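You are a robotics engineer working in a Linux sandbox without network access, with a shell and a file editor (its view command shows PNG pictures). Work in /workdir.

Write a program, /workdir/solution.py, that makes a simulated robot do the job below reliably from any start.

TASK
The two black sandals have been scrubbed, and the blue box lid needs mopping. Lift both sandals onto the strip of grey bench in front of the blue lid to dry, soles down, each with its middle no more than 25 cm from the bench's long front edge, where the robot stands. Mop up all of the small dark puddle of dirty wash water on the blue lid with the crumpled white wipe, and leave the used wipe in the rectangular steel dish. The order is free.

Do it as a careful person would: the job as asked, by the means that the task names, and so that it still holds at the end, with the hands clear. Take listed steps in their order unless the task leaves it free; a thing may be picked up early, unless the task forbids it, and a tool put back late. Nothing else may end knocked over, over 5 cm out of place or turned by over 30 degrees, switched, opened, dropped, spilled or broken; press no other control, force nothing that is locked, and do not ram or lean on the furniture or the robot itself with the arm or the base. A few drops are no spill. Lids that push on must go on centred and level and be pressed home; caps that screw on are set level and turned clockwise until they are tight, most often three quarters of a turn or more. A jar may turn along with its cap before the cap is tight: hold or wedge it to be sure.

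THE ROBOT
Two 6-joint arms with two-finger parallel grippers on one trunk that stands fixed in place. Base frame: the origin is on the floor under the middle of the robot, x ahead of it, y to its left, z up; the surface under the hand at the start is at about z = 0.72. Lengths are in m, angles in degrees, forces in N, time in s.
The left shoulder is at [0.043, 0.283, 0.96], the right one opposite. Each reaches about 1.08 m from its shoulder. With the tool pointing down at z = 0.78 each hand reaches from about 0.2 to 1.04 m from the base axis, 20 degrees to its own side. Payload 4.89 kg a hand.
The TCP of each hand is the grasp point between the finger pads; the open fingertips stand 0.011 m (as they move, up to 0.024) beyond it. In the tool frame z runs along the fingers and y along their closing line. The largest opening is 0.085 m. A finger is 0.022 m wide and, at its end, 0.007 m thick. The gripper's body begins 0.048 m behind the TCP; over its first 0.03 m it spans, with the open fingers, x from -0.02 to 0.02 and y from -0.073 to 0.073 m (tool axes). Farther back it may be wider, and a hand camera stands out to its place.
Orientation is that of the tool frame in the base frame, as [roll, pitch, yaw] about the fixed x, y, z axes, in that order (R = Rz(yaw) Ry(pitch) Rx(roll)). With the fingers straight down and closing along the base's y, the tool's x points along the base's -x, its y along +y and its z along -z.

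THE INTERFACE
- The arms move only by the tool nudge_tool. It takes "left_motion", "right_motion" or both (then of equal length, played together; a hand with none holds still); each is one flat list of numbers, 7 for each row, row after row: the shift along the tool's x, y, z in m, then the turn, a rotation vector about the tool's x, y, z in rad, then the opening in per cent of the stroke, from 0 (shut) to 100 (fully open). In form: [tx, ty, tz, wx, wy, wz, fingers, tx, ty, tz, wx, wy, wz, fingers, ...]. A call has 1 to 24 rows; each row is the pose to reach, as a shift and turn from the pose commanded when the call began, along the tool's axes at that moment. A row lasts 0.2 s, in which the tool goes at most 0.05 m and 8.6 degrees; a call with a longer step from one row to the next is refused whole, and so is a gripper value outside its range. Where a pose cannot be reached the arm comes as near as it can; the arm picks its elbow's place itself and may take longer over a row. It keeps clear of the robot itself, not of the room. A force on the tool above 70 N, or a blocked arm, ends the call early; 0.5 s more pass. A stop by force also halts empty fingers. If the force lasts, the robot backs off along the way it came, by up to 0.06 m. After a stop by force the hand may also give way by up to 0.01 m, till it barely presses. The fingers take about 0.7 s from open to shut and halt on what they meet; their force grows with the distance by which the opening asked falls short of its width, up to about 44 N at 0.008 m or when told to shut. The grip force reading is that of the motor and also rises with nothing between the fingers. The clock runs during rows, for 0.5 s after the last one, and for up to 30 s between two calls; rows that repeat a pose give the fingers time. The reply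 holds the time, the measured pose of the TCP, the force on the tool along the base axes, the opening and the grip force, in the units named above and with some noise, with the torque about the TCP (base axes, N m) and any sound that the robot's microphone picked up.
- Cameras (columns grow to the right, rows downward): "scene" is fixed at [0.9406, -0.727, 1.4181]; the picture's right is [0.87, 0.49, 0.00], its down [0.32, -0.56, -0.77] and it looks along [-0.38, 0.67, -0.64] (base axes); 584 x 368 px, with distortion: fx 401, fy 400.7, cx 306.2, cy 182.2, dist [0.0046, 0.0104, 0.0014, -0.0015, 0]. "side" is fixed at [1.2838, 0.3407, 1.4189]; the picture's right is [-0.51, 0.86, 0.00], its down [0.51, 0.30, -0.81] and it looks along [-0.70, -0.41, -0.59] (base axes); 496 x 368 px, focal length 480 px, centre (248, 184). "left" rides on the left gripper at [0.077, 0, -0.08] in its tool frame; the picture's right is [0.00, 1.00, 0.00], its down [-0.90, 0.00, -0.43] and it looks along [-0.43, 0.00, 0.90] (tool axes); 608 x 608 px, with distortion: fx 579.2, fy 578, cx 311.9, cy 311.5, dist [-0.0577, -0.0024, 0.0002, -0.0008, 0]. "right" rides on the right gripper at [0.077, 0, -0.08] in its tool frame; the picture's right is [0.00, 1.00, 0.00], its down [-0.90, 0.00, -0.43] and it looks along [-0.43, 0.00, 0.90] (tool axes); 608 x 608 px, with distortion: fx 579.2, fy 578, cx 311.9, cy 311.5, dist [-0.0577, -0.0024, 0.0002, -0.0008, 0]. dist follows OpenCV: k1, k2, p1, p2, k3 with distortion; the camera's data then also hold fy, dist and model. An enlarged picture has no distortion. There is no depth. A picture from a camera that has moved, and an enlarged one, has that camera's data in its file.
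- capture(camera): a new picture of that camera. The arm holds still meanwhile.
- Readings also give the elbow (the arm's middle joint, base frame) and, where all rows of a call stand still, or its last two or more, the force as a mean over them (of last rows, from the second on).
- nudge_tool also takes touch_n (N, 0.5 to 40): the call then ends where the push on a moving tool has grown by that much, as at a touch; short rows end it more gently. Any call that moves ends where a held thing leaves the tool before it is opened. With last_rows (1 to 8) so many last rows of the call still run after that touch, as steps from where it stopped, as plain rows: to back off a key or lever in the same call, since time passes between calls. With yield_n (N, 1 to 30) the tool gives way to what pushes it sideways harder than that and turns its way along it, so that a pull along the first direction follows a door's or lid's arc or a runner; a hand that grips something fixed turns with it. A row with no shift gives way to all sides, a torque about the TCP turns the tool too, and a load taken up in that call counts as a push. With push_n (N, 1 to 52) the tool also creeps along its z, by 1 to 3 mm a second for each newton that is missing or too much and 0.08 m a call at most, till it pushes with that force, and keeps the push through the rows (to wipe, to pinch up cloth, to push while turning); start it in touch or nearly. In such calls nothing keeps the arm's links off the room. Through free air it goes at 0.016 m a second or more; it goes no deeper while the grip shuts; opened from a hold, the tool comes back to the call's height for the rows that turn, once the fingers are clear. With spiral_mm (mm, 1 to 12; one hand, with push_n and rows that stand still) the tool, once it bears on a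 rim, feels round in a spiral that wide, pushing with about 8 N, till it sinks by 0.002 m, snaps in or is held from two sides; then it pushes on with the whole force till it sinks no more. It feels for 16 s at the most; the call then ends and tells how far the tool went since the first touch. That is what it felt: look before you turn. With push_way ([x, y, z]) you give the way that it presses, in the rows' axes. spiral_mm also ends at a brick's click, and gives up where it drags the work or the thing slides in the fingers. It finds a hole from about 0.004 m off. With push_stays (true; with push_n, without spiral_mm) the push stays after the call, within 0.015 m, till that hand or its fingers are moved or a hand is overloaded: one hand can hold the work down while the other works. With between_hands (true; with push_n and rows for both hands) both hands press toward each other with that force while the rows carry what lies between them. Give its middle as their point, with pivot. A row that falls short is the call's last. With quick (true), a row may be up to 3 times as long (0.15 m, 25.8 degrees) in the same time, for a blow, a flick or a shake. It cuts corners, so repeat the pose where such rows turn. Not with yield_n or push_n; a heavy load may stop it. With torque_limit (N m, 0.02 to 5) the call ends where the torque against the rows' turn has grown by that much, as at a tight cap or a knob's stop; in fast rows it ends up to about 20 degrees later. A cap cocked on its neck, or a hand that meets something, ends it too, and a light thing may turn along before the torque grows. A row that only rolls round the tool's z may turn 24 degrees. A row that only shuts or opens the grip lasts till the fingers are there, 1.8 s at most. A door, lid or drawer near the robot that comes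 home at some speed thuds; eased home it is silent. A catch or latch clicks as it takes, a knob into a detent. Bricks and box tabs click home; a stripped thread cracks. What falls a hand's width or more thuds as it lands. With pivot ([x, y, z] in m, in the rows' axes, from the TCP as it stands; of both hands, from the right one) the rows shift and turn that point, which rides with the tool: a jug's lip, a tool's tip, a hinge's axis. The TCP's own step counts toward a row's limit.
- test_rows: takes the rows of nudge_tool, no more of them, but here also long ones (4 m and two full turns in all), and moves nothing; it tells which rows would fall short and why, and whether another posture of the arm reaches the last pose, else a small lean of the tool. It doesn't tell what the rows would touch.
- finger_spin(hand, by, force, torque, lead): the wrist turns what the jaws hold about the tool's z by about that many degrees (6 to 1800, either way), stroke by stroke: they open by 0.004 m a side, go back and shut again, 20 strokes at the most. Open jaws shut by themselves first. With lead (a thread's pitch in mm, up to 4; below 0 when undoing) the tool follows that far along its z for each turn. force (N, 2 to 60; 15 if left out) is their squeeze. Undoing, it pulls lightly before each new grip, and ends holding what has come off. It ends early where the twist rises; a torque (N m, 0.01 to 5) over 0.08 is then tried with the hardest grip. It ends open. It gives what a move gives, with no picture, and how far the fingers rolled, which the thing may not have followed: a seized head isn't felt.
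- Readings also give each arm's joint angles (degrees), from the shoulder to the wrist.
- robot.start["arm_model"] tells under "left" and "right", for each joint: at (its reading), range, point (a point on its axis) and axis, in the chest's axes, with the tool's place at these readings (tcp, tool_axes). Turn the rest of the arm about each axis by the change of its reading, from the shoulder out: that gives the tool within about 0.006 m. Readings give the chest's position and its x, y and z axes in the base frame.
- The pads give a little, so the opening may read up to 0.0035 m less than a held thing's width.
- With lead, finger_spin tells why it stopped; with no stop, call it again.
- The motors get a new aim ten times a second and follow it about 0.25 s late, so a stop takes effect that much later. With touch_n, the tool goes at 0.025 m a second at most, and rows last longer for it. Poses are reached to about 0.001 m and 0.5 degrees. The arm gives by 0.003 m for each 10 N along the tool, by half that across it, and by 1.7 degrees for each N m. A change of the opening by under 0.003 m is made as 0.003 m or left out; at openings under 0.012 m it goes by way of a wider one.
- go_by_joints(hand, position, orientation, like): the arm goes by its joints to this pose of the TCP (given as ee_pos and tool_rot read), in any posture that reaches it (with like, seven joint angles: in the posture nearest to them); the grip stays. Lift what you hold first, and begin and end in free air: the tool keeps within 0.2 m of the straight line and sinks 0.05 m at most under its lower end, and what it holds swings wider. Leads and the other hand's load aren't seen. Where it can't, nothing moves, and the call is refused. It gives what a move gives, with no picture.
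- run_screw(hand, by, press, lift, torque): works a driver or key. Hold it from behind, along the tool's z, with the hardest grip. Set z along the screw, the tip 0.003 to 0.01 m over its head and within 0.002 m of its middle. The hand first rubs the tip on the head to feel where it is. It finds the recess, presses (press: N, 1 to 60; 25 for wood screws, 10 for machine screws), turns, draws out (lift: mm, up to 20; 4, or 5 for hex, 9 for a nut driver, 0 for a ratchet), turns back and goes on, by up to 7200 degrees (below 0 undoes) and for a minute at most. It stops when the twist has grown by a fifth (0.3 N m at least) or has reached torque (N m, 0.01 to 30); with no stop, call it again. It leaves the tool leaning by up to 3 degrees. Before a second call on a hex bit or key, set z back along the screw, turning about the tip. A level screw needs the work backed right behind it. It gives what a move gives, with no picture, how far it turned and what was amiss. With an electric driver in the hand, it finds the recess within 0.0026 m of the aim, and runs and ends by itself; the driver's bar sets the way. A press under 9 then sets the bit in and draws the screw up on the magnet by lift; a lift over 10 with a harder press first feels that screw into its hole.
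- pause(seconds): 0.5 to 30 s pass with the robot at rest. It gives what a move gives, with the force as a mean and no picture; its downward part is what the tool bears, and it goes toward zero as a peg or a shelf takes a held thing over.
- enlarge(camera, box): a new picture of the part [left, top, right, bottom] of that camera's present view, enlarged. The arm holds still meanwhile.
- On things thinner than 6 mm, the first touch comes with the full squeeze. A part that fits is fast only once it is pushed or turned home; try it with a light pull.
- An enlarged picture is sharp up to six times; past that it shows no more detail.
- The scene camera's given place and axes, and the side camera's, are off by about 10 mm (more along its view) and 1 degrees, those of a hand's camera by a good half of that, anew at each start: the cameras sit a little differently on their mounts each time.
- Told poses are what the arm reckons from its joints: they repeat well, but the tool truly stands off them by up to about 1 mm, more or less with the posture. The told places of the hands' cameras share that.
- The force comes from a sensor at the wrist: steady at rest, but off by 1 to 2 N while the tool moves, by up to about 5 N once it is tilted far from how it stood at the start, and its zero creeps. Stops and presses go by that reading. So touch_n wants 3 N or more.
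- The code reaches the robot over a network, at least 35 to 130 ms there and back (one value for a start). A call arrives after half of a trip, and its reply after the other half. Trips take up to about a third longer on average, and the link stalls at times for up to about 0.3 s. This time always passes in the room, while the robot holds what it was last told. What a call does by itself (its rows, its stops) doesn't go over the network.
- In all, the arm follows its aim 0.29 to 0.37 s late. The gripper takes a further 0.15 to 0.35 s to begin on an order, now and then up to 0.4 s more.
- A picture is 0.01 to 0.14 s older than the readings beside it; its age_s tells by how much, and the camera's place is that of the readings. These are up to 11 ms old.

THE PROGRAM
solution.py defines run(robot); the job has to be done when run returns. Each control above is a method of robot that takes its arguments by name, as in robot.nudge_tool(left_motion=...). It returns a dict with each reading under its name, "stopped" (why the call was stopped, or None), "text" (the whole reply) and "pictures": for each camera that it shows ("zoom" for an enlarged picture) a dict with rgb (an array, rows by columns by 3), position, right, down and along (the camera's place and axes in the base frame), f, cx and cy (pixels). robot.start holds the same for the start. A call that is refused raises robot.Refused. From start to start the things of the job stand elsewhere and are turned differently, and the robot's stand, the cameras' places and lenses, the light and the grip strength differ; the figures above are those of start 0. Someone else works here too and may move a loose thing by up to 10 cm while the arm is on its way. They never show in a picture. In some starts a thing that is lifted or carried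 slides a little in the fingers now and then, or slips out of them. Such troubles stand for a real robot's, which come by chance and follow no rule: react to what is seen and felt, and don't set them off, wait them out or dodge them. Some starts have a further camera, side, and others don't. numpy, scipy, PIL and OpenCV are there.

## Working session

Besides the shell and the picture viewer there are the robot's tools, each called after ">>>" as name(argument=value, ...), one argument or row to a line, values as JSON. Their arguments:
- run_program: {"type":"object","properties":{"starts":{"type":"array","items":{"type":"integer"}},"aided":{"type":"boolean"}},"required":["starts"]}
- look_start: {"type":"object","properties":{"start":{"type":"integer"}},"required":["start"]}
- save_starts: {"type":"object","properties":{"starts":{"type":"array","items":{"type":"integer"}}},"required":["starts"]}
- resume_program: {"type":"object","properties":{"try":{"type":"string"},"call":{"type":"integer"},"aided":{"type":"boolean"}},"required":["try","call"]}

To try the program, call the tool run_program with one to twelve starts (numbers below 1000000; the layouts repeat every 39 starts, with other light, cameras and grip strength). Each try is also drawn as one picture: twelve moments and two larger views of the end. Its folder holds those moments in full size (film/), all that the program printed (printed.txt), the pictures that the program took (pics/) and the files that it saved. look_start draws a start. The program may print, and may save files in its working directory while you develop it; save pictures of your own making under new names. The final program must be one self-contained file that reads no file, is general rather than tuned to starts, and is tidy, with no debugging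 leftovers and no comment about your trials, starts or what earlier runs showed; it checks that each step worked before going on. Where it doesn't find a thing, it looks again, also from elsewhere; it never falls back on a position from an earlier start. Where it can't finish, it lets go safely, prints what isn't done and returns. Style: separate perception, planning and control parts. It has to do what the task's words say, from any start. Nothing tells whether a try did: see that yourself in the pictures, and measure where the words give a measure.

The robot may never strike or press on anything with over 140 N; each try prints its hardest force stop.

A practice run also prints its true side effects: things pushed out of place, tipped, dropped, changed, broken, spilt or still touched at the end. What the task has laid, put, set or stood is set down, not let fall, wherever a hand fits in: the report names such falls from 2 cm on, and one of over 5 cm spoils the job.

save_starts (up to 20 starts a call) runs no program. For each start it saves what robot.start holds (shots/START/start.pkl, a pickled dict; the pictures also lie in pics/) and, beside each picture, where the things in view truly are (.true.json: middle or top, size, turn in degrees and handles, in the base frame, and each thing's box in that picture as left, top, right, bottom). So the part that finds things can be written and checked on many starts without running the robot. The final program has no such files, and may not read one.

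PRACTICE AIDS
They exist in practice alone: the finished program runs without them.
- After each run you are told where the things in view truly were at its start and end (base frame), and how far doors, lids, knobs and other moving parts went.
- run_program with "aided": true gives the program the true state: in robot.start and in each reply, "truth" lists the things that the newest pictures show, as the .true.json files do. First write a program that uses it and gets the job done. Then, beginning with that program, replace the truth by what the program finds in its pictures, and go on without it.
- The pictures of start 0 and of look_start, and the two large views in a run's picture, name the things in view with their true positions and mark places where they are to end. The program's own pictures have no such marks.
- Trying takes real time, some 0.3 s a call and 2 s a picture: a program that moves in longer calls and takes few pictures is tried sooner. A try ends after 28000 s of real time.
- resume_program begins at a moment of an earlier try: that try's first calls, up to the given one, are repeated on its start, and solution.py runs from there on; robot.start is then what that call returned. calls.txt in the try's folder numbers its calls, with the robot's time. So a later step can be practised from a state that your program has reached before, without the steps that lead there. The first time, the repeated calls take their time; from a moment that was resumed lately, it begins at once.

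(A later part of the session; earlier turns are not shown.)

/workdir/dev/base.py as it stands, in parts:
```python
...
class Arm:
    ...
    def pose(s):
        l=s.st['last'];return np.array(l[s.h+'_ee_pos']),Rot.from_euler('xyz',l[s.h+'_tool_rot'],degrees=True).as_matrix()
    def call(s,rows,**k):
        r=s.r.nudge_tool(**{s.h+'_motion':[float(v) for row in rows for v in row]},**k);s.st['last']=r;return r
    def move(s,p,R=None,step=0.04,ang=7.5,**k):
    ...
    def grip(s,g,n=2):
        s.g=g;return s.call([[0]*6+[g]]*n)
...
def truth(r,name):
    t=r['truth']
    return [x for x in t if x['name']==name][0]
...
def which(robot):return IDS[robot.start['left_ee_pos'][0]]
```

```bash
cd /workdir; cat >> dev/base.py <<'E'
import builtins
_log=open('log.txt','w')
def print(*a):builtins.print(*a,file=_log,flush=True)
E
cat > dev/e4.py <<'E'
def run(robot):
    st={'last':robot.start};k=which(robot)
    name='black left sandal'
    hand,pitch,roll={2:('left',-28,0),3:('right',-14,-18),25:('right',6,-4),8:('right',0,0)}[k]
    A=Arm(robot,hand,st)
    def tr(cap=False):
        r=robot.capture(camera='scene') if cap else st['last']
        t=truth(r,name);l=st['last']
        return t,'%s yaw %s tilt %s foot %s | z %.4f F %s w %s %s %s'%(t['centre'],t['yaw'],t['tilt'],t['foot_top_z'][0],l[hand+'_ee_pos'][2],l[hand+'_wrist_force'],l[hand+'_gripper_width'],l[hand+'_finger_force'],str(l['stopped'])[28:60])
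    def P(tag):print(tag,tr()[1])
    Z=np.array([0,0,1.]);t=truth(robot.start,name);t0=t
    for gx,gy,h,g in [(-0.033,0,0.044,0),(-0.033,0.004,0.044,65),(-0.033,-0.004,0.044,65),(-0.033,0,0.036,0)]:
        Y=Rot.from_euler('z',t['yaw'],degrees=True).as_matrix();c=np.array([*t['centre'][:2],.72])
        R=Y@Rot.from_euler('x',roll,degrees=True).as_matrix()@Rot.from_euler('y',-pitch,degrees=True).as_matrix()@np.diag([1.,-1,-1])
        if R[0,0]>0:R=R@np.diag([-1.,-1,1])
        up=Y@Rot.from_euler('x',roll,degrees=True).as_matrix()@Z
        tip=c+Y@[gx,gy+0.002,0.03]+up*(h-0.03);p=tip-0.011*R[:,2]
        print('---',gx,gy,h,g)
        A.g=100;A.move(p+up*0.06,R);A.move(p+up*0.03,R);tr(True)
        A.move(p,R,step=0.008);P('down')
        A.grip(g,5);P('shut')
        A.move(p+Z*0.035,R,step=0.01);P('lift')
        A.move(p+Z*0.035+[-.15,0,0],R,step=0.02);P('carry')
        A.move(p+Z*0.035,R,step=0.02)
        A.move(p+Z*0.002,R,step=0.01);P('set')
        A.grip(100,4);P('open')
        for dz in(0.01,0.018,0.026,0.04):A.move(p+up*dz,R,step=0.01);P('up%.3f'%dz)
        t=tr(True)[0]
E
cat dev/base.py dev/e4.py > solution.py
```

```text
(no output)
```

>>> run_program(
  starts=[2,3,8],
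  aided=true,
)

```text
start 2: the program ran to its end; ended at 90 s after 60 calls; force stops 0; side effects: sandal left is still touched; picture: runs/006_start2/film.png
truly, at the start (base frame, m): black right sandal middle [0.766, 0.309, 0.76], turned 136.0 degrees; bench front top [0.428, 0.22, 0.72], turned -90.0 degrees; black left sandal middle [0.948, 0.029, 0.76], turned -162.0 degrees; white wipe middle [0.809, -0.285, 0.731], its own corners [[0.805, -0.205, 0.727], [0.737, -0.35, 0.722], [0.851, -0.383, 0.72], [0.83, -0.211, 0.725]], 61% lying open; steel dish for used swabs middle [0.559, -0.404, 0.729], turned -22.0 degrees; cream brush cup middle [0.66, -0.52, 0.768], turned -90.0 degrees; yellow hand brush middle [0.49, 0.6, 0.732], turned -90.0 degrees
truly, at the end (base frame, m): black right sandal middle [0.766, 0.309, 0.76], turned 136.0 degrees; bench front top [0.428, 0.22, 0.72], turned -90.0 degrees; black left sandal middle [0.738, 0.046, 0.788], turned -180.0 degrees; white wipe middle [0.809, -0.285, 0.731], its own corners [[0.805, -0.205, 0.727], [0.737, -0.35, 0.722], [0.851, -0.383, 0.72], [0.83, -0.211, 0.725]], 61% lying open; steel dish for used swabs middle [0.559, -0.404, 0.729], turned -22.0 degrees; white bowl middle [0.968, 0.18, 0.75], turned -90.0 degrees; steel pump dish middle [0.98, 0.292, 0.815], slid to -0.0 (shut 0.0, open 0.006); steel pump collar middle [0.98, 0.292, 0.768], turned -81.0 degrees; glass pump bottle middle [0.98, 0.292, 0.76], turned -81.0 degrees; cotton swab middle [0.927, 0.425, 0.729], turned -26.0 degrees; cotton swab middle [0.921, 0.43, 0.735], turned -51.0 degrees; cotton swab middle [0.917, 0.434, 0.741], turned -66.0 degrees; cotton swab middle [0.925, 0.432, 0.734], turned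 -50.0 degrees; cotton swab middle [0.928, 0.43, 0.729], turned -26.0 degrees; cotton swab middle [0.921, 0.436, 0.741], turned -66.0 degrees; cotton swab middle [0.918, 0.439, 0.747], turned -74.0 degrees
truly, parts that move: steel pump dish slides from 0 (shut) to 6 (open) mm: -0 at the start, -0 to -0 on the way, -0 at the end

start 3: the program ran to its end; ended at 76 s after 60 calls; force stops 1, the hardest at 70 N; side effects: none; picture: runs/006_start3/film.png
truly, at the start (base frame, m): black right sandal middle [0.766, 0.309, 0.76], turned 136.0 degrees; bench front top [0.428, 0.22, 0.72], turned -90.0 degrees; black left sandal middle [0.98, -0.052, 0.76], turned 128.0 degrees; white wipe middle [0.809, -0.285, 0.731], its own corners [[0.805, -0.205, 0.727], [0.737, -0.35, 0.722], [0.851, -0.383, 0.72], [0.83, -0.211, 0.725]], 61% lying open; steel dish for used swabs middle [0.515, -0.15, 0.729], turned -150.0 degrees; pale blue toothbrush middle [0.77, 0.5, 0.727], turned 0.0 degrees; yellow hand brush middle [0.49, 0.6, 0.732], turned -90.0 degrees; cotton swab middle [0.918, 0.439, 0.747], turned -74.0 degrees; cotton swab middle [0.915, 0.445, 0.743], turned -99.0 degrees; cotton swab middle [0.917, 0.434, 0.741], turned -66.0 degrees; cotton swab middle [0.92, 0.444, 0.743], turned -99.0 degrees; cotton swab middle [0.921, 0.436, 0.741], turned -66.0 degrees; cotton swab middle [0.917, 0.449, 0.738], turned -112.0 degrees; cotton swab middle [0.926, 0.447, 0.746], turned -99.0 degrees; cotton swab middle [0.921, 0.43, 0.735], turned -51.0 degrees; cotton swab middle [0.925, 0.44, 0.741], turned -66.0 degrees
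truly, at the end (base frame, m): black right sandal middle [0.766, 0.309, 0.76], turned 136.0 degrees; bench front top [0.428, 0.22, 0.72], turned -90.0 degrees; black left sandal middle [1.034, 0.006, 0.76], turned 128.0 degrees; white wipe middle [0.809, -0.285, 0.731], its own corners [[0.805, -0.205, 0.727], [0.737, -0.35, 0.722], [0.851, -0.383, 0.72], [0.83, -0.211, 0.725]], 61% lying open; steel dish for used swabs middle [0.515, -0.15, 0.729], turned -150.0 degrees; white bowl middle [0.968, 0.18, 0.75], turned -90.0 degrees; steel pump collar middle [0.98, 0.292, 0.768], turned -81.0 degrees; steel pump dish middle [0.98, 0.292, 0.815], slid to -0.0 (shut 0.0, open 0.006); glass pump bottle middle [0.98, 0.292, 0.76], turned -81.0 degrees; pale blue toothbrush middle [0.77, 0.5, 0.727], turned 0.0 degrees; yellow hand brush middle [0.49, 0.6, 0.732], turned -90.0 degrees; cotton swab middle [0.918, 0.439, 0.747], turned -74.0 degrees; cotton swab middle [0.915, 0.445, 0.743], turned -99.0 degrees; cotton swab middle [0.917, 0.434, 0.741], turned -66.0 degrees; cotton swab middle [0.92, 0.444, 0.743], turned -99.0 degrees; cotton swab middle [0.921, 0.436, 0.741], turned -66.0 degrees
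truly, parts that move: steel pump dish slides from 0 (shut) to 6 (open) mm: -0 at the start, -0 to -0 on the way, -0 at the end

start 8: the program ran to its end; ended at 84 s after 60 calls; force stops 0; side effects: sandal left is still touched; picture: runs/006_start8/film.png
truly, at the start (base frame, m): black right sandal middle [0.716, 0.259, 0.76], turned 136.0 degrees; bench front top [0.378, 0.17, 0.72], turned -90.0 degrees; black left sandal middle [0.813, -0.058, 0.76], turned -6.0 degrees; white wipe middle [0.759, -0.335, 0.731], its own corners [[0.755, -0.255, 0.727], [0.687, -0.401, 0.722], [0.801, -0.433, 0.72], [0.78, -0.261, 0.725]], 62% lying open; steel dish for used swabs middle [0.655, -0.254, 0.729], turned 173.0 degrees; cream brush cup middle [0.61, -0.57, 0.768], turned -90.0 degrees; pale blue toothbrush middle [0.72, 0.45, 0.727], turned 0.0 degrees; sponge middle [0.75, -0.61, 0.736]; steel pump dish middle [0.93, 0.242, 0.815], slid to -0.0 (shut 0.0, open 0.006); steel pump collar middle [0.93, 0.242, 0.768], turned -81.0 degrees; cotton swab middle [0.868, 0.389, 0.747], turned -74.0 degrees; cotton swab middle [0.865, 0.395, 0.743], turned -99.0 degrees; cotton swab middle [0.867, 0.384, 0.741], turned -66.0 degrees; cotton swab middle [0.87, 0.394, 0.743], turned -99.0 degrees; cotton swab middle [0.871, 0.386, 0.741], turned -66.0 degrees; cotton swab middle [0.871, 0.38, 0.735], turned -51.0 degrees
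truly, at the end (base frame, m): black right sandal middle [0.716, 0.259, 0.76], turned 136.0 degrees; bench front top [0.378, 0.17, 0.72], turned -90.0 degrees; black left sandal middle [0.811, -0.057, 0.788], turned -6.0 degrees; white wipe middle [0.759, -0.335, 0.731], its own corners [[0.755, -0.255, 0.727], [0.687, -0.401, 0.722], [0.801, -0.433, 0.72], [0.78, -0.261, 0.725]], 62% lying open; steel dish for used swabs middle [0.655, -0.254, 0.729], turned 173.0 degrees; white bowl middle [0.918, 0.13, 0.75], turned -90.0 degrees; steel pump dish middle [0.93, 0.242, 0.815], slid to -0.0 (shut 0.0, open 0.006); steel pump collar middle [0.93, 0.242, 0.768], turned -81.0 degrees; glass pump bottle middle [0.93, 0.242, 0.76], turned -81.0 degrees; pale blue toothbrush middle [0.72, 0.45, 0.727], turned 0.0 degrees; cotton swab middle [0.868, 0.389, 0.747], turned -74.0 degrees; cotton swab middle [0.865, 0.395, 0.743], turned -99.0 degrees; cotton swab middle [0.867, 0.384, 0.741], turned -66.0 degrees; cotton swab middle [0.87, 0.394, 0.743], turned -99.0 degrees; cotton swab middle [0.871, 0.386, 0.741], turned -66.0 degrees; cotton swab middle [0.871, 0.38, 0.735], turned -51.0 degrees
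truly, parts that move: steel pump dish slides from 0 (shut) to 6 (open) mm: -0 at the start, -0 to -0 on the way, -0 at the end
```

```bash
cd /workdir; for d in $(ls -d runs/* | tail -3); do echo $d; cat $d/log.txt | sed 's/, /,/g'; done
```

```text
runs/006_start2
--- -0.033 0 0.044 0
down [0.884,0.044,0.76] yaw -165.0 tilt 0 foot 0.72 | z 0.7736 F [0.5,0.4,0.3] w 0.0852 0.0 
shut [0.884,0.044,0.76] yaw -165.0 tilt 0 foot 0.72 | z 0.7737 F [0.4,0.1,0.1] w 0.0 36.0 
lift [0.884,0.044,0.76] yaw -165.0 tilt 0 foot 0.72 | z 0.8085 F [0.4,-0.3,-0.7] w 0.0 36.0 
carry [0.779,0.043,0.76] yaw -167.0 tilt 0 foot 0.72 | z 0.8118 F [3.6,1.2,4.7] w 0.0 36.6 
set [0.778,0.043,0.76] yaw -167.0 tilt 0 foot 0.72 | z 0.7750 F [0.8,0.8,-0.2] w 0.0 36.1 
open [0.778,0.043,0.76] yaw -167.0 tilt 0 foot 0.72 | z 0.7750 F [0.9,0.5,-0.3] w 0.0852 0.1 
up0.010 [0.778,0.043,0.76] yaw -167.0 tilt 0 foot 0.72 | z 0.7835 F [0.6,0.6,-0.4] w 0.0852 0.1 
up0.018 [0.778,0.043,0.76] yaw -167.0 tilt 0 foot 0.72 | z 0.7917 F [0.5,0.8,-1.0] w 0.0852 0.2 
up0.026 [0.778,0.043,0.76] yaw -167.0 tilt 0 foot 0.72 | z 0.7998 F [0.4,-0.3,-1.1] w 0.0852 0.1 
up0.040 [0.778,0.043,0.76] yaw -167.0 tilt 0 foot 0.72 | z 0.8136 F [1.1,0.5,-1.1] w 0.0852 0.0 
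--- -0.033 0.004 0.044 65
down [0.779,0.04,0.756] yaw -167.0 tilt 4 foot 0.713 | z 0.7850 F [-4.8,4.7,19.9] w 0.0864 2.6 
shut [0.781,0.036,0.759] yaw -169.0 tilt 1 foot 0.719 | z 0.7854 F [-6.6,14.7,22.9] w 0.064 37.4 
lift [0.781,0.026,0.771] yaw -169.0 tilt 1 foot 0.73 | z 0.7968 F [0.8,1.1,-2.3] w 0.0636 29.1 
carry [0.642,0.036,0.759] yaw -169.0 tilt 1 foot 0.718 | z 0.8110 F [0.3,-0.3,0.9] w 0.0532 0.0 : the held thing left the tool; 
set [0.734,0.042,0.76] yaw 180.0 tilt 0 foot 0.72 | z 0.7759 F [0.2,-0.8,0.2] w 0.056 0.0 
open [0.734,0.042,0.76] yaw 180.0 tilt 0 foot 0.72 | z 0.7759 F [-0.2,0.3,1.2] w 0.0852 0.2 
up0.010 [0.734,0.042,0.76] yaw 180.0 tilt 0 foot 0.72 | z 0.7837 F [0.0,0.0,-0.9] w 0.0852 0.0 
up0.018 [0.734,0.042,0.76] yaw 180.0 tilt 0 foot 0.72 | z 0.7915 F [-0.3,1.3,-0.7] w 0.0852 0.0 
up0.026 [0.734,0.042,0.76] yaw 180.0 tilt 0 foot 0.72 | z 0.7999 F [1.0,0.1,-1.0] w 0.0852 0.0 
up0.040 [0.734,0.042,0.76] yaw 180.0 tilt 0 foot 0.72 | z 0.8139 F [0.4,0.5,-1.5] w 0.0852 0.1 
--- -0.033 -0.004 0.044 65
down [0.733,0.045,0.757] yaw -180.0 tilt 3 foot 0.714 | z 0.7830 F [-2.1,-4.4,16.9] w 0.0868 4.4 
shut [0.733,0.05,0.759] yaw -178.0 tilt 1 foot 0.718 | z 0.7844 F [-1.4,-10.3,19.0] w 0.0636 34.4 
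lift [0.735,0.061,0.773] yaw -178.0 tilt 0 foot 0.733 | z 0.7983 F [0.1,-0.1,-2.5] w 0.0636 30.0 
carry [0.584,0.057,0.783] yaw -179.0 tilt 0 foot 0.742 | z 0.8085 F [0.5,0.2,-2.6] w 0.0636 29.4 
set [0.734,0.056,0.76] yaw -178.0 tilt 0 foot 0.72 | z 0.7846 F [-4.4,3.1,15.0] w 0.064 32.2 
open [0.733,0.052,0.76] yaw -179.0 tilt 2 foot 0.719 | z 0.7851 F [1.3,1.7,1.5] w 0.0852 0.9 
up0.010 [0.732,0.05,0.76] yaw -179.0 tilt 1 foot 0.719 | z 0.7794 F [1.0,5.0,8.1] w 0.0856 2.9 
up0.018 [0.734,0.048,0.763] yaw 180.0 tilt 2 foot 0.719 | z 0.7864 F [0.8,1.4,-2.0] w 0.0852 1.6 
up0.026 [0.738,0.047,0.76] yaw 180.0 tilt 0 foot 0.72 | z 0.7999 F [-0.5,0.2,-0.3] w 0.0848 0.2 
up0.040 [0.738,0.047,0.76] yaw 180.0 tilt 0 foot 0.72 | z 0.8138 F [0.2,0.1,-0.6] w 0.0848 0.1 
--- -0.033 0 0.036 0
down [0.738,0.047,0.76] yaw 180.0 tilt 0 foot 0.72 | z 0.7726 F [2.6,1.7,7.8] w 0.0856 2.5 
shut [0.739,0.045,0.76] yaw 180.0 tilt 0 foot 0.72 | z 0.7713 F [-0.5,0.7,8.2] w 0.0636 40.9 
lift [0.739,0.044,0.784] yaw 180.0 tilt 0 foot 0.744 | z 0.7954 F [0.1,0.5,-2.6] w 0.0636 40.1 
carry [0.59,0.044,0.79] yaw 180.0 tilt 1 foot 0.749 | z 0.8012 F [0.8,-0.3,-2.1] w 0.0636 40.5 
set [0.739,0.043,0.76] yaw -180.0 tilt 0 foot 0.72 | z 0.7710 F [-0.5,1.4,3.9] w 0.0636 40.3 
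open [0.738,0.045,0.76] yaw -179.0 tilt 0 foot 0.72 | z 0.7712 F [-0.1,-0.8,1.1] w 0.0856 1.8 
up0.010 [0.738,0.047,0.76] yaw -180.0 tilt 0 foot 0.72 | z 0.7716 F [0.1,0.2,-1.0] w 0.0856 1.2 
up0.018 [0.738,0.047,0.77] yaw -180.0 tilt 6 foot 0.717 | z 0.7839 F [-0.2,1.0,-2.0] w 0.0856 1.4 
up0.026 [0.738,0.046,0.776] yaw -180.0 tilt 9 foot 0.717 | z 0.7917 F [0.7,-0.3,-1.8] w 0.0856 1.6 
up0.040 [0.738,0.046,0.788] yaw -180.0 tilt 14 foot 0.717 | z 0.8058 F [-0.2,0.5,-1.7] w 0.0856 1.6 
runs/006_start3
--- -0.033 0 0.044 0
down [0.981,-0.051,0.76] yaw 128.0 tilt 1 foot 0.72 | z 0.7821 F [-5.3,-2.7,11.5] w 0.0855 0.9 
shut [0.985,-0.047,0.762] yaw 130.0 tilt 5 foot 0.717 | z 0.7801 F [-6.3,-2.3,10.7] w 0.0684 24.3 
lift [1.003,-0.014,0.76] yaw 121.0 tilt 1 foot 0.719 | z 0.8087 F [-1.5,0.4,0.5] w 0.0281 1.2 ): the force on the tool passed 
carry [1.004,-0.014,0.76] yaw 121.0 tilt 0 foot 0.72 | z 0.8068 F [-0.2,0.1,0.1] w 0.0 24.2 
set [1.004,-0.014,0.76] yaw 121.0 tilt 0 foot 0.72 | z 0.7756 F [-0.3,0.5,0.1] w 0.0 23.8 
open [1.006,-0.007,0.76] yaw 122.0 tilt 0 foot 0.72 | z 0.7757 F [-0.1,0.5,-0.3] w 0.0851 0.2 
up0.010 [1.006,-0.007,0.76] yaw 122.0 tilt 0 foot 0.72 | z 0.7824 F [-0.7,0.2,0.2] w 0.0851 0.0 
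up0.018 [1.006,-0.007,0.76] yaw 122.0 tilt 0 foot 0.72 | z 0.7911 F [-0.6,0.5,-0.5] w 0.0851 0.0 
up0.026 [1.006,-0.007,0.76] yaw 122.0 tilt 0 foot 0.72 | z 0.7979 F [-0.3,0.1,0.0] w 0.0851 0.0 
up0.040 [1.006,-0.007,0.76] yaw 122.0 tilt 0 foot 0.72 | z 0.8114 F [-0.5,0.6,-0.8] w 0.0851 0.1 
--- -0.033 0.004 0.044 65
down [1.006,-0.007,0.76] yaw 122.0 tilt 0 foot 0.72 | z 0.8178 F [-0.5,-0.2,0.3] w 0.0851 0.0 
shut [1.006,-0.007,0.76] yaw 122.0 tilt 0 foot 0.72 | z 0.8179 F [-0.6,-0.1,0.2] w 0.0551 0.1 
lift [1.006,-0.007,0.76] yaw 122.0 tilt 0 foot 0.72 | z 0.8169 F [-1.0,0.0,0.4] w 0.0551 0.1 
carry [1.006,-0.007,0.76] yaw 122.0 tilt 0 foot 0.72 | z 0.8085 F [-0.2,0.1,-0.3] w 0.0551 0.1 
set [1.006,-0.007,0.76] yaw 122.0 tilt 0 foot 0.72 | z 0.8063 F [-1.1,0.3,0.7] w 0.0551 0.1 
open [1.006,-0.007,0.76] yaw 122.0 tilt 0 foot 0.72 | z 0.8053 F [-0.2,0.7,-0.1] w 0.0851 0.2 
up0.010 [1.006,-0.007,0.76] yaw 122.0 tilt 0 foot 0.72 | z 0.8033 F [-0.1,0.3,0.3] w 0.0851 0.1 
up0.018 [1.006,-0.007,0.76] yaw 122.0 tilt 0 foot 0.72 | z 0.8022 F [-0.6,0.4,0.6] w 0.0851 0.0 
up0.026 [1.006,-0.007,0.76] yaw 122.0 tilt 0 foot 0.72 | z 0.8019 F [-0.8,0.5,0.1] w 0.0851 0.1 
up0.040 [1.006,-0.007,0.76] yaw 122.0 tilt 0 foot 0.72 | z 0.8037 F [-0.5,0.2,-0.3] w 0.0851 0.1 
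--- -0.033 -0.004 0.044 65
down [1.006,-0.007,0.76] yaw 122.0 tilt 0 foot 0.72 | z 0.8042 F [-0.2,0.4,0.0] w 0.0851 0.1 
shut [1.006,-0.008,0.759] yaw 122.0 tilt 0 foot 0.718 | z 0.8041 F [-0.7,0.1,0.6] w 0.0551 0.3 
lift [1.006,-0.008,0.759] yaw 122.0 tilt 0 foot 0.718 | z 0.8044 F [-0.7,0.1,0.2] w 0.0551 0.3 
carry [1.005,-0.008,0.76] yaw 122.0 tilt 0 foot 0.72 | z 0.8074 F [-0.2,1.3,-0.3] w 0.0551 0.1 
set [1.005,-0.008,0.76] yaw 122.0 tilt 0 foot 0.72 | z 0.8067 F [-0.3,0.4,0.2] w 0.0551 0.0 
open [1.005,-0.008,0.76] yaw 122.0 tilt 0 foot 0.72 | z 0.8066 F [-0.3,0.1,0.2] w 0.0851 0.1 
up0.010 [1.005,-0.008,0.76] yaw 122.0 tilt 0 foot 0.72 | z 0.8045 F [-0.8,0.8,0.2] w 0.0851 0.1 
up0.018 [1.005,-0.008,0.76] yaw 122.0 tilt 0 foot 0.72 | z 0.8036 F [-0.2,0.4,0.1] w 0.0851 0.1 
up0.026 [1.005,-0.008,0.76] yaw 122.0 tilt 0 foot 0.72 | z 0.8035 F [-0.2,0.6,0.5] w 0.0851 0.1 
up0.040 [1.005,-0.008,0.76] yaw 122.0 tilt 0 foot 0.72 | z 0.8041 F [-0.5,0.5,-0.4] w 0.0851 0.2 
--- -0.033 0 0.036 0
down [1.005,-0.008,0.76] yaw 122.0 tilt 0 foot 0.72 | z 0.8033 F [-0.4,0.7,0.1] w 0.0851 0.1 
shut [1.008,-0.008,0.755] yaw 122.0 tilt 2 foot 0.712 | z 0.8071 F [-0.3,1.0,4.2] w 0.0 23.1 
lift [1.008,-0.007,0.755] yaw 122.0 tilt 2 foot 0.711 | z 0.8066 F [-0.9,2.3,4.7] w 0.0 23.1 
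carry [1.007,-0.008,0.76] yaw 122.0 tilt 0 foot 0.72 | z 0.7985 F [-0.1,0.6,0.6] w 0.0 22.8 
set [1.025,-0.002,0.758] yaw 126.0 tilt 1 foot 0.717 | z 0.7994 F [-3.4,2.9,4.6] w 0.0 23.0 
open [1.034,0.006,0.76] yaw 128.0 tilt 0 foot 0.72 | z 0.7991 F [-1.2,0.4,-0.1] w 0.0851 0.1 
up0.010 [1.034,0.006,0.76] yaw 128.0 tilt 0 foot 0.72 | z 0.7975 F [-0.5,0.8,0.0] w 0.0851 0.0 
up0.018 [1.034,0.006,0.76] yaw 128.0 tilt 0 foot 0.72 | z 0.7949 F [-0.3,0.7,0.5] w 0.0851 0.0 
up0.026 [1.034,0.006,0.76] yaw 128.0 tilt 0 foot 0.72 | z 0.7957 F [-0.6,1.2,0.1] w 0.0851 0.1 
up0.040 [1.034,0.006,0.76] yaw 128.0 tilt 0 foot 0.72 | z 0.7958 F [-0.2,0.7,0.2] w 0.0851 0.2 
runs/006_start8
--- -0.033 0 0.044 0
down [0.813,-0.058,0.76] yaw -6.0 tilt 0 foot 0.72 | z 0.7817 F [-3.3,-2.7,13.8] w 0.0858 1.1 
shut [0.814,-0.055,0.76] yaw -7.0 tilt 0 foot 0.72 | z 0.7812 F [-2.3,-2.0,12.8] w 0.0693 24.4 
lift [0.813,-0.054,0.782] yaw -6.0 tilt 1 foot 0.74 | z 0.8036 F [-0.9,-0.7,-1.7] w 0.0672 25.4 
carry [0.664,-0.054,0.788] yaw -7.0 tilt 0 foot 0.748 | z 0.8094 F [-0.6,0.0,-1.7] w 0.0675 24.8 
set [0.813,-0.054,0.76] yaw -7.0 tilt 0 foot 0.72 | z 0.7811 F [-4.0,-2.5,8.4] w 0.0679 26.8 
open [0.813,-0.056,0.76] yaw -6.0 tilt 0 foot 0.72 | z 0.7814 F [-0.7,0.7,1.1] w 0.0858 0.2 
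up0.010 [0.813,-0.057,0.76] yaw -6.0 tilt 0 foot 0.72 | z 0.7814 F [-2.7,0.8,3.5] w 0.0858 0.1 
up0.018 [0.813,-0.057,0.76] yaw -6.0 tilt 0 foot 0.72 | z 0.7916 F [-0.4,0.0,-0.2] w 0.0851 0.1 
up0.026 [0.813,-0.057,0.76] yaw -6.0 tilt 0 foot 0.72 | z 0.8013 F [-0.7,0.3,-0.3] w 0.0851 0.0 
up0.040 [0.813,-0.057,0.76] yaw -6.0 tilt 0 foot 0.72 | z 0.8150 F [-0.8,-0.4,0.0] w 0.0851 0.1 
--- -0.033 0.004 0.044 65
down [0.814,-0.055,0.758] yaw -6.0 tilt 2 foot 0.717 | z 0.7834 F [-2.2,-6.9,13.7] w 0.0858 0.7 
shut [0.815,-0.047,0.759] yaw -7.0 tilt 1 foot 0.719 | z 0.7818 F [-3.2,-3.8,11.8] w 0.0675 29.7 
lift [0.815,-0.041,0.78] yaw -7.0 tilt 0 foot 0.74 | z 0.8031 F [-0.5,0.0,-2.6] w 0.0661 29.8 
carry [0.664,-0.044,0.784] yaw -7.0 tilt 3 foot 0.737 | z 0.8099 F [-0.2,-0.1,-1.6] w 0.0655 28.6 
set [0.816,-0.044,0.76] yaw -7.0 tilt 1 foot 0.72 | z 0.7847 F [-7.1,-4.0,15.1] w 0.0661 29.9 
open [0.815,-0.048,0.76] yaw -6.0 tilt 2 foot 0.719 | z 0.7852 F [-1.1,0.7,1.8] w 0.0851 1.1 
up0.010 [0.815,-0.048,0.76] yaw -6.0 tilt 2 foot 0.719 | z 0.7806 F [-1.6,3.8,8.5] w 0.0851 1.2 
up0.018 [0.814,-0.052,0.76] yaw -5.0 tilt 0 foot 0.72 | z 0.7896 F [-0.8,0.1,0.1] w 0.0851 0.4 
up0.026 [0.814,-0.051,0.76] yaw -5.0 tilt 0 foot 0.72 | z 0.8004 F [-0.6,-0.6,0.4] w 0.0851 0.0 
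up0.040 [0.814,-0.051,0.76] yaw -5.0 tilt 0 foot 0.72 | z 0.8153 F [-0.8,0.1,-0.2] w 0.0851 0.0 
--- -0.033 -0.004 0.044 65
down [0.814,-0.053,0.758] yaw -5.0 tilt 2 foot 0.717 | z 0.7828 F [-3.0,4.4,13.3] w 0.0864 2.1 
shut [0.814,-0.06,0.759] yaw -4.0 tilt 1 foot 0.718 | z 0.7823 F [-3.2,6.7,13.2] w 0.0668 29.3 
lift [0.811,-0.064,0.776] yaw -4.0 tilt 9 foot 0.716 | z 0.8026 F [-0.8,-0.2,-1.6] w 0.07 29.6 
carry [0.662,-0.063,0.783] yaw -4.0 tilt 8 foot 0.723 | z 0.8105 F [-0.3,0.5,-1.2] w 0.0661 29.4 
set [0.813,-0.062,0.759] yaw -4.0 tilt 0 foot 0.719 | z 0.7836 F [-4.2,-3.2,12.2] w 0.0665 29.4 
open [0.813,-0.058,0.76] yaw -5.0 tilt 1 foot 0.719 | z 0.7844 F [-0.6,-1.7,2.3] w 0.0851 0.2 
up0.010 [0.813,-0.058,0.76] yaw -5.0 tilt 1 foot 0.72 | z 0.7808 F [-1.3,-1.5,7.9] w 0.0858 0.3 
up0.018 [0.812,-0.057,0.76] yaw -6.0 tilt 0 foot 0.72 | z 0.7895 F [-0.7,-0.2,-0.1] w 0.0851 0.0 
up0.026 [0.812,-0.057,0.76] yaw -6.0 tilt 0 foot 0.72 | z 0.8012 F [0.2,0.3,-0.3] w 0.0851 0.0 
up0.040 [0.812,-0.057,0.76] yaw -6.0 tilt 0 foot 0.72 | z 0.8152 F [-0.6,0.4,0.3] w 0.0851 0.1 
--- -0.033 0 0.036 0
down [0.812,-0.056,0.76] yaw -6.0 tilt 0 foot 0.72 | z 0.7759 F [-7.4,-1.9,19.7] w 0.0858 0.4 
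shut [0.813,-0.056,0.76] yaw -6.0 tilt 0 foot 0.72 | z 0.7723 F [-4.0,-0.8,12.1] w 0.0703 24.3 
lift [0.812,-0.055,0.783] yaw -6.0 tilt 0 foot 0.743 | z 0.7969 F [-0.5,0.1,-2.0] w 0.0683 25.0 
carry [0.663,-0.056,0.787] yaw -6.0 tilt 4 foot 0.739 | z 0.8018 F [-0.4,0.4,-1.5] w 0.0683 25.6 
set [0.813,-0.055,0.76] yaw -6.0 tilt 0 foot 0.72 | z 0.7727 F [-3.0,1.4,7.3] w 0.0693 26.7 
open [0.813,-0.056,0.76] yaw -6.0 tilt 0 foot 0.72 | z 0.7728 F [-1.0,0.9,0.6] w 0.0858 0.6 
up0.010 [0.813,-0.057,0.76] yaw -6.0 tilt 0 foot 0.72 | z 0.7730 F [-1.7,-0.1,0.3] w 0.0858 0.6 
up0.018 [0.813,-0.057,0.769] yaw -6.0 tilt 5 foot 0.717 | z 0.7846 F [-0.6,-0.6,-2.2] w 0.0858 0.1 
up0.026 [0.812,-0.055,0.776] yaw -6.0 tilt 8 foot 0.717 | z 0.7927 F [0.3,-0.3,-1.7] w 0.0858 0.4 
up0.040 [0.811,-0.057,0.788] yaw -6.0 tilt 14 foot 0.717 | z 0.8074 F [-0.6,-0.5,-1.7] w 0.0858 0.6 
```

```bash
cd /workdir; cat > dev/e5.py <<'E'
def run(robot):
    st={'last':robot.start};k=which(robot)
    name='black right sandal';hand='left'
    A=Arm(robot,hand,st);Z=np.array([0,0,1.])
    def T():return truth(st['last'],name)
    def F():return np.array(st['last'][hand+'_wrist_force'])
    def W():return '%.4f/%d'%(st['last'][hand+'_gripper_width'],st['last'][hand+'_finger_force'])
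    def frm(t):return np.array([*t['centre'][:2],.72]),Rot.from_euler('z',t['yaw'],degrees=True).as_matrix()
    def RR(Y,pitch):return Y@Rot.from_euler('y',-pitch,degrees=True).as_matrix()@np.diag([1.,-1,-1])
    def path(poses,**kw):
        p0,R0=A.pose();return A.call([[*(R0.T@(p-p0)),*Rot.from_matrix(R0.T@R).as_rotvec(),A.g] for p,R in poses],**kw)
    trials={8:[(gx,gy,h,0) for gx,h in[(-0.04,0.033),(-0.033,0.033)] for gy in(0,.004,-.004)]+[(-0.046,0,.033,0),(-0.04,0,.026,0)],
            0:[(gx,gy,h,0) for gx,h in[(-0.04,0.033),(-0.033,0.033)] for gy in(0,.004,-.004)]+[(-0.046,0,.033,0),(-0.04,0,.026,0)],
            3:[(gx,gy,h,p) for gx,h,p in[(-0.04,0.033,-28),(-0.036,0.033,20)] for gy in(0,.004,-.004)]+[(-0.046,0,.033,-28),(-0.04,0,.026,-28)]}[k]
    for i,(gx,gy,h,pitch) in enumerate(trials):
        c,Y=frm(T());R=RR(Y,pitch);p=c+Y@[gx,gy-0.001,h]-0.011*R[:,2]
        A.g=100;A.move(p+Z*0.08,R);
        c,Y=frm(T());R=RR(Y,pitch);p=c+Y@[gx,gy-0.001,h]-0.011*R[:,2]
        A.move(p+Z*0.035,R);F0=F()
        A.move(p,R,step=0.008);s='%.3f %.3f %.3f %d | down F %s'%(gx,gy,h,pitch,(Y.T@(F()-F0)).round(0))
        A.grip(0,5);s+=' shut %s F %s'%(W(),(Y.T@(F()-F0)).round(0))
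        A.move(p+Z*0.035,R,step=0.01);t=T();s+=' | lift tilt %d foot %.3f dF %.1f'%(t['tilt'],t['foot_top_z'][0],F()[2]-F0[2])
        A.move(p+Z*0.035+[-.15,0,0],R,step=0.03)
        sh=np.array([0.55,0.25,.72])-c
        A.move(p+Z*0.035+sh,R,step=0.03);t=T();s+=' carry tilt %d foot %.3f rel %s %s'%(t['tilt'],t['foot_top_z'][0],(Y.T@(frm(t)[0]-c-sh))[:2].round(3),W())
        p=p+sh;c=c+sh
        A.move(p+Z*0.002,R,step=0.01);A.grip(100,4);t1=T()
        poses=[]
        for u in np.linspace(0,1,7)[1:]:
            Ru=RR(Y,pitch+(max(pitch,5)-pitch)*u);tip=c+Y@[gx+(-0.06-gx)*u,gy-0.001,h+(0.006-h)*u];poses.append((tip-0.011*Ru[:,2],Ru))
        r=path(poses);s+=' | rel F %s %s'%((Y.T@(F()-F0)).round(0),str(r['stopped'])[28:50])
        q=poses[-1][0]+Y@[-0.012,0,0.002];A.move(q,Ru,step=.006);t2=T();A.move(q+Z*0.03,Ru,step=.01);t3=T();A.move(q+Z*.1,Ru)
        s+=' moved %s dyaw %d up-tilt %d %.3f'%((Y.T@(frm(t2)[0]-frm(t1)[0]))[:2].round(3),t2['yaw']-t1['yaw'],t3['tilt'],t3['centre'][2])
        print(s)
E
cat dev/base.py dev/e5.py > solution.py
```

```text
(no output)
```

>>> run_program(
  starts=[0,3,8],
  aided=true,
)

```text
start 0: the program ran to its end; ended at 172 s after 104 calls; force stops 0; side effects: none; picture: runs/007_start0/film.png
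truly, at the start (base frame, m): black right sandal middle [0.716, 0.209, 0.76], turned 136.0 degrees; bench front top [0.378, 0.12, 0.72], turned -90.0 degrees; black left sandal middle [0.901, -0.095, 0.76], turned 173.0 degrees; white wipe middle [0.759, -0.385, 0.731], its own corners [[0.755, -0.305, 0.727], [0.687, -0.45, 0.722], [0.801, -0.483, 0.72], [0.78, -0.311, 0.725]], 61% lying open; steel dish for used swabs middle [0.364, -0.24, 0.729], turned 131.0 degrees; steel pump dish middle [0.93, 0.192, 0.815], slid to -0.0 (shut 0.0, open 0.006); steel pump collar middle [0.93, 0.192, 0.768], turned -81.0 degrees; pale blue toothbrush middle [0.72, 0.4, 0.727], turned 0.0 degrees; cotton swab middle [0.868, 0.339, 0.747], turned -74.0 degrees; cotton swab middle [0.867, 0.334, 0.741], turned -66.0 degrees; cotton swab middle [0.865, 0.345, 0.743], turned -99.0 degrees; cotton swab middle [0.87, 0.344, 0.743], turned -99.0 degrees; cotton swab middle [0.871, 0.336, 0.741], turned -66.0 degrees; cotton swab middle [0.871, 0.33, 0.735], turned -51.0 degrees; cotton swab middle [0.876, 0.347, 0.746], turned -99.0 degrees; cotton swab middle [0.875, 0.34, 0.741], turned -66.0 degrees
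truly, at the end (base frame, m): black right sandal middle [0.548, 0.247, 0.76], turned 168.0 degrees; bench front top [0.378, 0.12, 0.72], turned -90.0 degrees; black left sandal middle [0.901, -0.095, 0.76], turned 173.0 degrees; white wipe middle [0.759, -0.385, 0.731], its own corners [[0.755, -0.305, 0.727], [0.687, -0.45, 0.722], [0.801, -0.483, 0.72], [0.78, -0.311, 0.725]], 61% lying open; steel dish for used swabs middle [0.364, -0.24, 0.729], turned 131.0 degrees; pale blue toothbrush middle [0.72, 0.4, 0.727], turned 0.0 degrees; cotton swab middle [0.867, 0.334, 0.74], turned -66.0 degrees; cotton swab middle [0.868, 0.339, 0.747], turned -74.0 degrees; cotton swab middle [0.865, 0.345, 0.743], turned -99.0 degrees; cotton swab middle [0.871, 0.33, 0.735], turned -51.0 degrees; cotton swab middle [0.871, 0.336, 0.741], turned -66.0 degrees; cotton swab middle [0.87, 0.344, 0.743], turned -99.0 degrees; cotton swab middle [0.867, 0.349, 0.738], turned -112.0 degrees; cotton swab middle [0.875, 0.332, 0.734], turned -50.0 degrees; cotton swab middle [0.875, 0.34, 0.741], turned -66.0 degrees; cotton swab middle [0.874, 0.342, 0.737], turned -112.0 degrees
truly, parts that move: steel pump dish slides from 0 (shut) to 6 (open) mm: -0 at the start, -0 to -0 on the way, -0 at the end

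start 3: the program crashed; ended at 39 s after 23 calls; force stops 3, the hardest at 70 N; side effects: none; picture: runs/007_start3/film.png
truly, at the start (base frame, m): black right sandal middle [0.766, 0.309, 0.76], turned 136.0 degrees; bench front top [0.428, 0.22, 0.72], turned -90.0 degrees; black left sandal middle [0.98, -0.052, 0.76], turned 128.0 degrees; white wipe middle [0.809, -0.285, 0.731], its own corners [[0.805, -0.205, 0.727], [0.737, -0.35, 0.722], [0.851, -0.383, 0.72], [0.83, -0.211, 0.725]], 61% lying open; steel dish for used swabs middle [0.515, -0.15, 0.729], turned -150.0 degrees; pale blue toothbrush middle [0.77, 0.5, 0.727], turned 0.0 degrees; yellow hand brush middle [0.49, 0.6, 0.732], turned -90.0 degrees; cotton swab middle [0.918, 0.439, 0.747], turned -74.0 degrees; cotton swab middle [0.915, 0.445, 0.743], turned -99.0 degrees; cotton swab middle [0.917, 0.434, 0.741], turned -66.0 degrees; cotton swab middle [0.92, 0.444, 0.743], turned -99.0 degrees; cotton swab middle [0.921, 0.436, 0.741], turned -66.0 degrees; cotton swab middle [0.917, 0.449, 0.738], turned -112.0 degrees; cotton swab middle [0.926, 0.447, 0.746], turned -99.0 degrees; cotton swab middle [0.921, 0.43, 0.735], turned -51.0 degrees; cotton swab middle [0.925, 0.44, 0.741], turned -66.0 degrees
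truly, at the end (base frame, m): black right sandal middle [0.455, 0.19, 0.76], turned 135.0 degrees; bench front top [0.428, 0.22, 0.72], turned -90.0 degrees; black left sandal middle [0.98, -0.052, 0.76], turned 128.0 degrees; white wipe middle [0.809, -0.285, 0.731], its own corners [[0.805, -0.205, 0.727], [0.737, -0.35, 0.722], [0.851, -0.383, 0.72], [0.83, -0.211, 0.725]], 61% lying open; steel dish for used swabs middle [0.515, -0.15, 0.729], turned -150.0 degrees; yellow hand brush middle [0.49, 0.6, 0.732], turned -90.0 degrees; pale blue toothbrush middle [0.77, 0.5, 0.727], turned 0.0 degrees
truly, parts that move: steel pump dish slides from 0 (shut) to 6 (open) mm: -0 at the start, -0 to -0 on the way, -0 at the end
Traceback (most recent call last):
  File "solution.py", line 71, in run
    r=path(poses);s+=' | rel F %s %s'%((Y.T@(F()-F0)).round(0),str(r['stopped'])[28:50])
  File "solution.py", line 51, in path
    p0,R0=A.pose();return A.call([[*(R0.T@(p-p0)),*Rot.from_matrix(R0.T@R).as_rotvec(),A.g] for p,R in poses],**kw)
                          ~~~~~~^^^^^^^^^^^^^^^^^^^^^^^^^^^^^^^^^^^^^^^^^^^^^^^^^^^^^^^^^^^^^^^^^^^^^^^^^^^^^^^^^^^
  File "solution.py", line 18, in call
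    r=s.r.nudge_tool(**{s.h+'_motion':[float(v) for row in rows for v in row]},**k);s.st['last']=r;return r
Refused: row 1 steps farther than a row can; nothing moved

start 8: the program ran to its end; ended at 175 s after 104 calls; force stops 2, the hardest at 70 N; side effects: none; picture: runs/007_start8/film.png
truly, at the start (base frame, m): black right sandal middle [0.716, 0.259, 0.76], turned 136.0 degrees; bench front top [0.378, 0.17, 0.72], turned -90.0 degrees; black left sandal middle [0.813, -0.058, 0.76], turned -6.0 degrees; white wipe middle [0.759, -0.335, 0.731], its own corners [[0.755, -0.255, 0.727], [0.687, -0.401, 0.722], [0.801, -0.433, 0.72], [0.78, -0.261, 0.725]], 62% lying open; steel dish for used swabs middle [0.655, -0.254, 0.729], turned 173.0 degrees; cream brush cup middle [0.61, -0.57, 0.768], turned -90.0 degrees; pale blue toothbrush middle [0.72, 0.45, 0.727], turned 0.0 degrees; sponge middle [0.75, -0.61, 0.736]; steel pump dish middle [0.93, 0.242, 0.815], slid to -0.0 (shut 0.0, open 0.006); steel pump collar middle [0.93, 0.242, 0.768], turned -81.0 degrees; cotton swab middle [0.868, 0.389, 0.747], turned -74.0 degrees; cotton swab middle [0.865, 0.395, 0.743], turned -99.0 degrees; cotton swab middle [0.867, 0.384, 0.741], turned -66.0 degrees; cotton swab middle [0.87, 0.394, 0.743], turned -99.0 degrees; cotton swab middle [0.871, 0.386, 0.741], turned -66.0 degrees; cotton swab middle [0.871, 0.38, 0.735], turned -51.0 degrees
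truly, at the end (base frame, m): black right sandal middle [0.548, 0.251, 0.76], turned 123.0 degrees; bench front top [0.378, 0.17, 0.72], turned -90.0 degrees; black left sandal middle [0.813, -0.058, 0.76], turned -6.0 degrees; white wipe middle [0.759, -0.335, 0.731], its own corners [[0.755, -0.255, 0.727], [0.687, -0.401, 0.722], [0.801, -0.433, 0.72], [0.78, -0.261, 0.725]], 62% lying open; steel dish for used swabs middle [0.655, -0.254, 0.729], turned 173.0 degrees; pale blue toothbrush middle [0.72, 0.45, 0.727], turned 0.0 degrees; steel pump dish middle [0.93, 0.242, 0.815], slid to -0.0 (shut 0.0, open 0.006); steel pump collar middle [0.93, 0.242, 0.768], turned -81.0 degrees; white bowl middle [0.918, 0.13, 0.75], turned -90.0 degrees; cotton swab middle [0.867, 0.384, 0.74], turned -66.0 degrees; cotton swab middle [0.868, 0.389, 0.747], turned -74.0 degrees; cotton swab middle [0.871, 0.38, 0.735], turned -51.0 degrees; glass pump bottle middle [0.93, 0.242, 0.76], turned -81.0 degrees; cotton swab middle [0.865, 0.395, 0.743], turned -99.0 degrees; cotton swab middle [0.871, 0.386, 0.741], turned -66.0 degrees; cotton swab middle [0.87, 0.394, 0.743], turned -99.0 degrees
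truly, parts that move: steel pump dish slides from 0 (shut) to 6 (open) mm: -0 at the start, -0 to -0 on the way, -0 at the end
```

```bash
cd /workdir; for d in $(ls -d runs/* | tail -3); do echo $d; cat $d/log.txt | sed 's/  */ /g'; done
```

```text
runs/007_start0
-0.040 0.000 0.033 0 | down F [ 0. -0. 14.] shut 0.0653/37 F [ 1. 2. 10.] | lift tilt 0 foot 0.743 dF -2.3 carry tilt 1 foot 0.749 rel [0.002 0.005] 0.0653/35 | rel F [-0. -1. 13.] moved [-0.021 0.015] dyaw 0 up-tilt 0 0.759
-0.040 0.004 0.033 0 | down F [-1. -7. 18.] shut 0.0653/41 F [ 0. -5. 12.] | lift tilt 1 foot 0.744 dF -2.5 carry tilt 4 foot 0.739 rel [0.005 0.016] 0.0644/37 | rel F [16. 4. 23.] moved [-0.027 -0.01 ] dyaw 2 up-tilt 0 0.759
-0.040 -0.004 0.033 0 | down F [-2. 2. 6.] shut 0.0656/36 F [ 2. 4. 10.] | lift tilt 0 foot 0.748 dF -2.3 carry tilt 0 foot 0.751 rel [ 0.003 -0.013] 0.0644/39 | rel F [11. -3. 18.] moved [-0.023 0.014] dyaw 0 up-tilt 0 0.759
-0.033 0.000 0.033 0 | down F [ 3. -3. 17.] shut 0.0665/39 F [ 4. -6. 11.] | lift tilt 0 foot 0.745 dF -1.3 carry tilt 0 foot 0.750 rel [0.002 0.011] 0.0660/36 | rel F [ 2. 3. 10.] moved [-0.014 -0.002] dyaw 3 up-tilt 0 0.760
-0.033 0.004 0.033 0 | down F [ -2. -10. 12.] shut 0.0660/41 F [ 1. -5. 11.] | lift tilt 0 foot 0.746 dF -2.0 carry tilt 0 foot 0.751 rel [0.005 0.016] 0.0656/38 | rel F [0. 1. 1.] moved [-0.004 -0.001] dyaw 2 up-tilt 0 0.760
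-0.033 -0.004 0.033 0 | down F [ 0. 6. 10.] shut 0.0665/36 F [ 0. 2. 10.] | lift tilt 0 foot 0.747 dF -2.6 carry tilt 0 foot 0.751 rel [ 0.003 -0.013] 0.0660/35 | rel F [ 1. -1. 0.] moved [-0.005 0.003] dyaw -2 up-tilt 0 0.760
-0.046 0.000 0.033 0 | down F [-1. -3. 3.] shut 0.0000/33 F [ 0. -0. -0.] | lift tilt 0 foot 0.720 dF -1.0 carry tilt 0 foot 0.720 rel [0.14 0.064] 0.0000/33 | rel F [-0. -1. -1.] moved [0. 0.] dyaw 0 up-tilt 0 0.760
-0.040 0.000 0.026 0 | down F [-1. -3. 3.] shut 0.0653/37 F [ 3. -3. 14.] | lift tilt 1 foot 0.747 dF -2.6 carry tilt 2 foot 0.727 rel [0.022 0.005] 0.0644/39 | rel F [ 0. -0. -0.] moved [-0.002 -0.001] dyaw 1 up-tilt 0 0.760
runs/007_start3
-0.040 0.000 0.033 -28 | down F [-1. -4. 4.] shut 0.0688/24 F [ 2. -2. 6.] | lift tilt 1 foot 0.745 dF -3.1 carry tilt 0 foot 0.749 rel [-0.001 -0.002] 0.0677/25 | rel F [4. 2. 4.] : the force on the too moved [-0.037 -0. ] dyaw 0 up-tilt 5 0.769
runs/007_start8
-0.040 0.000 0.033 0 | down F [ 0. -2. 13.] shut 0.0689/26 F [ 2. -2. 10.] | lift tilt 1 foot 0.745 dF -2.4 carry tilt 1 foot 0.749 rel [0.002 0.005] 0.0672/26 | rel F [ 1. -0. 1.] moved [-0.004 -0.003] dyaw 1 up-tilt 0 0.760
-0.040 0.004 0.033 0 | down F [ 2. -12. 23.] shut 0.0595/1 F [-1. -0. -1.] | lift tilt 0 foot 0.720 dF -0.6 carry tilt 0 foot 0.720 rel [0.091 0.046] 0.0000/23 | rel F [ 0. -0. -0.] moved [0. 0.] dyaw 0 up-tilt 0 0.760
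-0.040 -0.004 0.033 0 | down F [-0. 6. 12.] shut 0.0689/22 F [2. 0. 4.] | lift tilt 1 foot 0.748 dF -1.7 carry tilt 0 foot 0.751 rel [ 0.003 -0.012] 0.0675/24 | rel F [15. -1. 20.] moved [-0.022 0.011] dyaw -1 up-tilt 0 0.759
-0.033 0.000 0.033 0 | down F [ 0. 0. 18.] shut 0.0703/24 F [ 2. 3. 11.] | lift tilt 1 foot 0.745 dF -1.9 carry tilt 1 foot 0.748 rel [0.002 0.001] 0.0689/24 | rel F [-0. 0. 0.] moved [-0.003 -0.001] dyaw 0 up-tilt 0 0.760
-0.033 0.004 0.033 0 | down F [ 1. -10. 21.] shut 0.0700/24 F [0. 0. 9.] | lift tilt 0 foot 0.746 dF -2.2 carry tilt 1 foot 0.749 rel [0.003 0.015] 0.0683/25 | rel F [-0. 0. -0.] moved [-0.005 -0.002] dyaw 1 up-tilt 0 0.760
-0.033 -0.004 0.033 0 | down F [ 0. 6. 17.] shut 0.0703/26 F [ 1. 6. 13.] | lift tilt 8 foot 0.725 dF -2.0 carry tilt 7 foot 0.729 rel [ 0.003 -0.009] 0.0689/24 | rel F [-0. -1. 0.] moved [-0.003 0.003] dyaw -1 up-tilt 0 0.760
-0.046 0.000 0.033 0 | down F [-1. -1. 6.] shut 0.0683/26 F [ 2. 4. 12.] | lift tilt 2 foot 0.741 dF -1.7 carry tilt 12 foot 0.717 rel [0.003 0.001] 0.0668/24 | rel F [-1. -1. 2.] : the force on the too moved [-0.011 -0.004] dyaw 1 up-tilt 0 0.760
-0.040 0.000 0.026 0 | down F [-1. -2. 8.] shut 0.0689/25 F [-1. -4. 8.] | lift tilt 10 foot 0.717 dF -1.2 carry tilt 11 foot 0.717 rel [0.002 0.006] 0.0675/25 | rel F [-0. 1. 0.] moved [-0.002 -0.003] dyaw 1 up-tilt 0 0.760
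```

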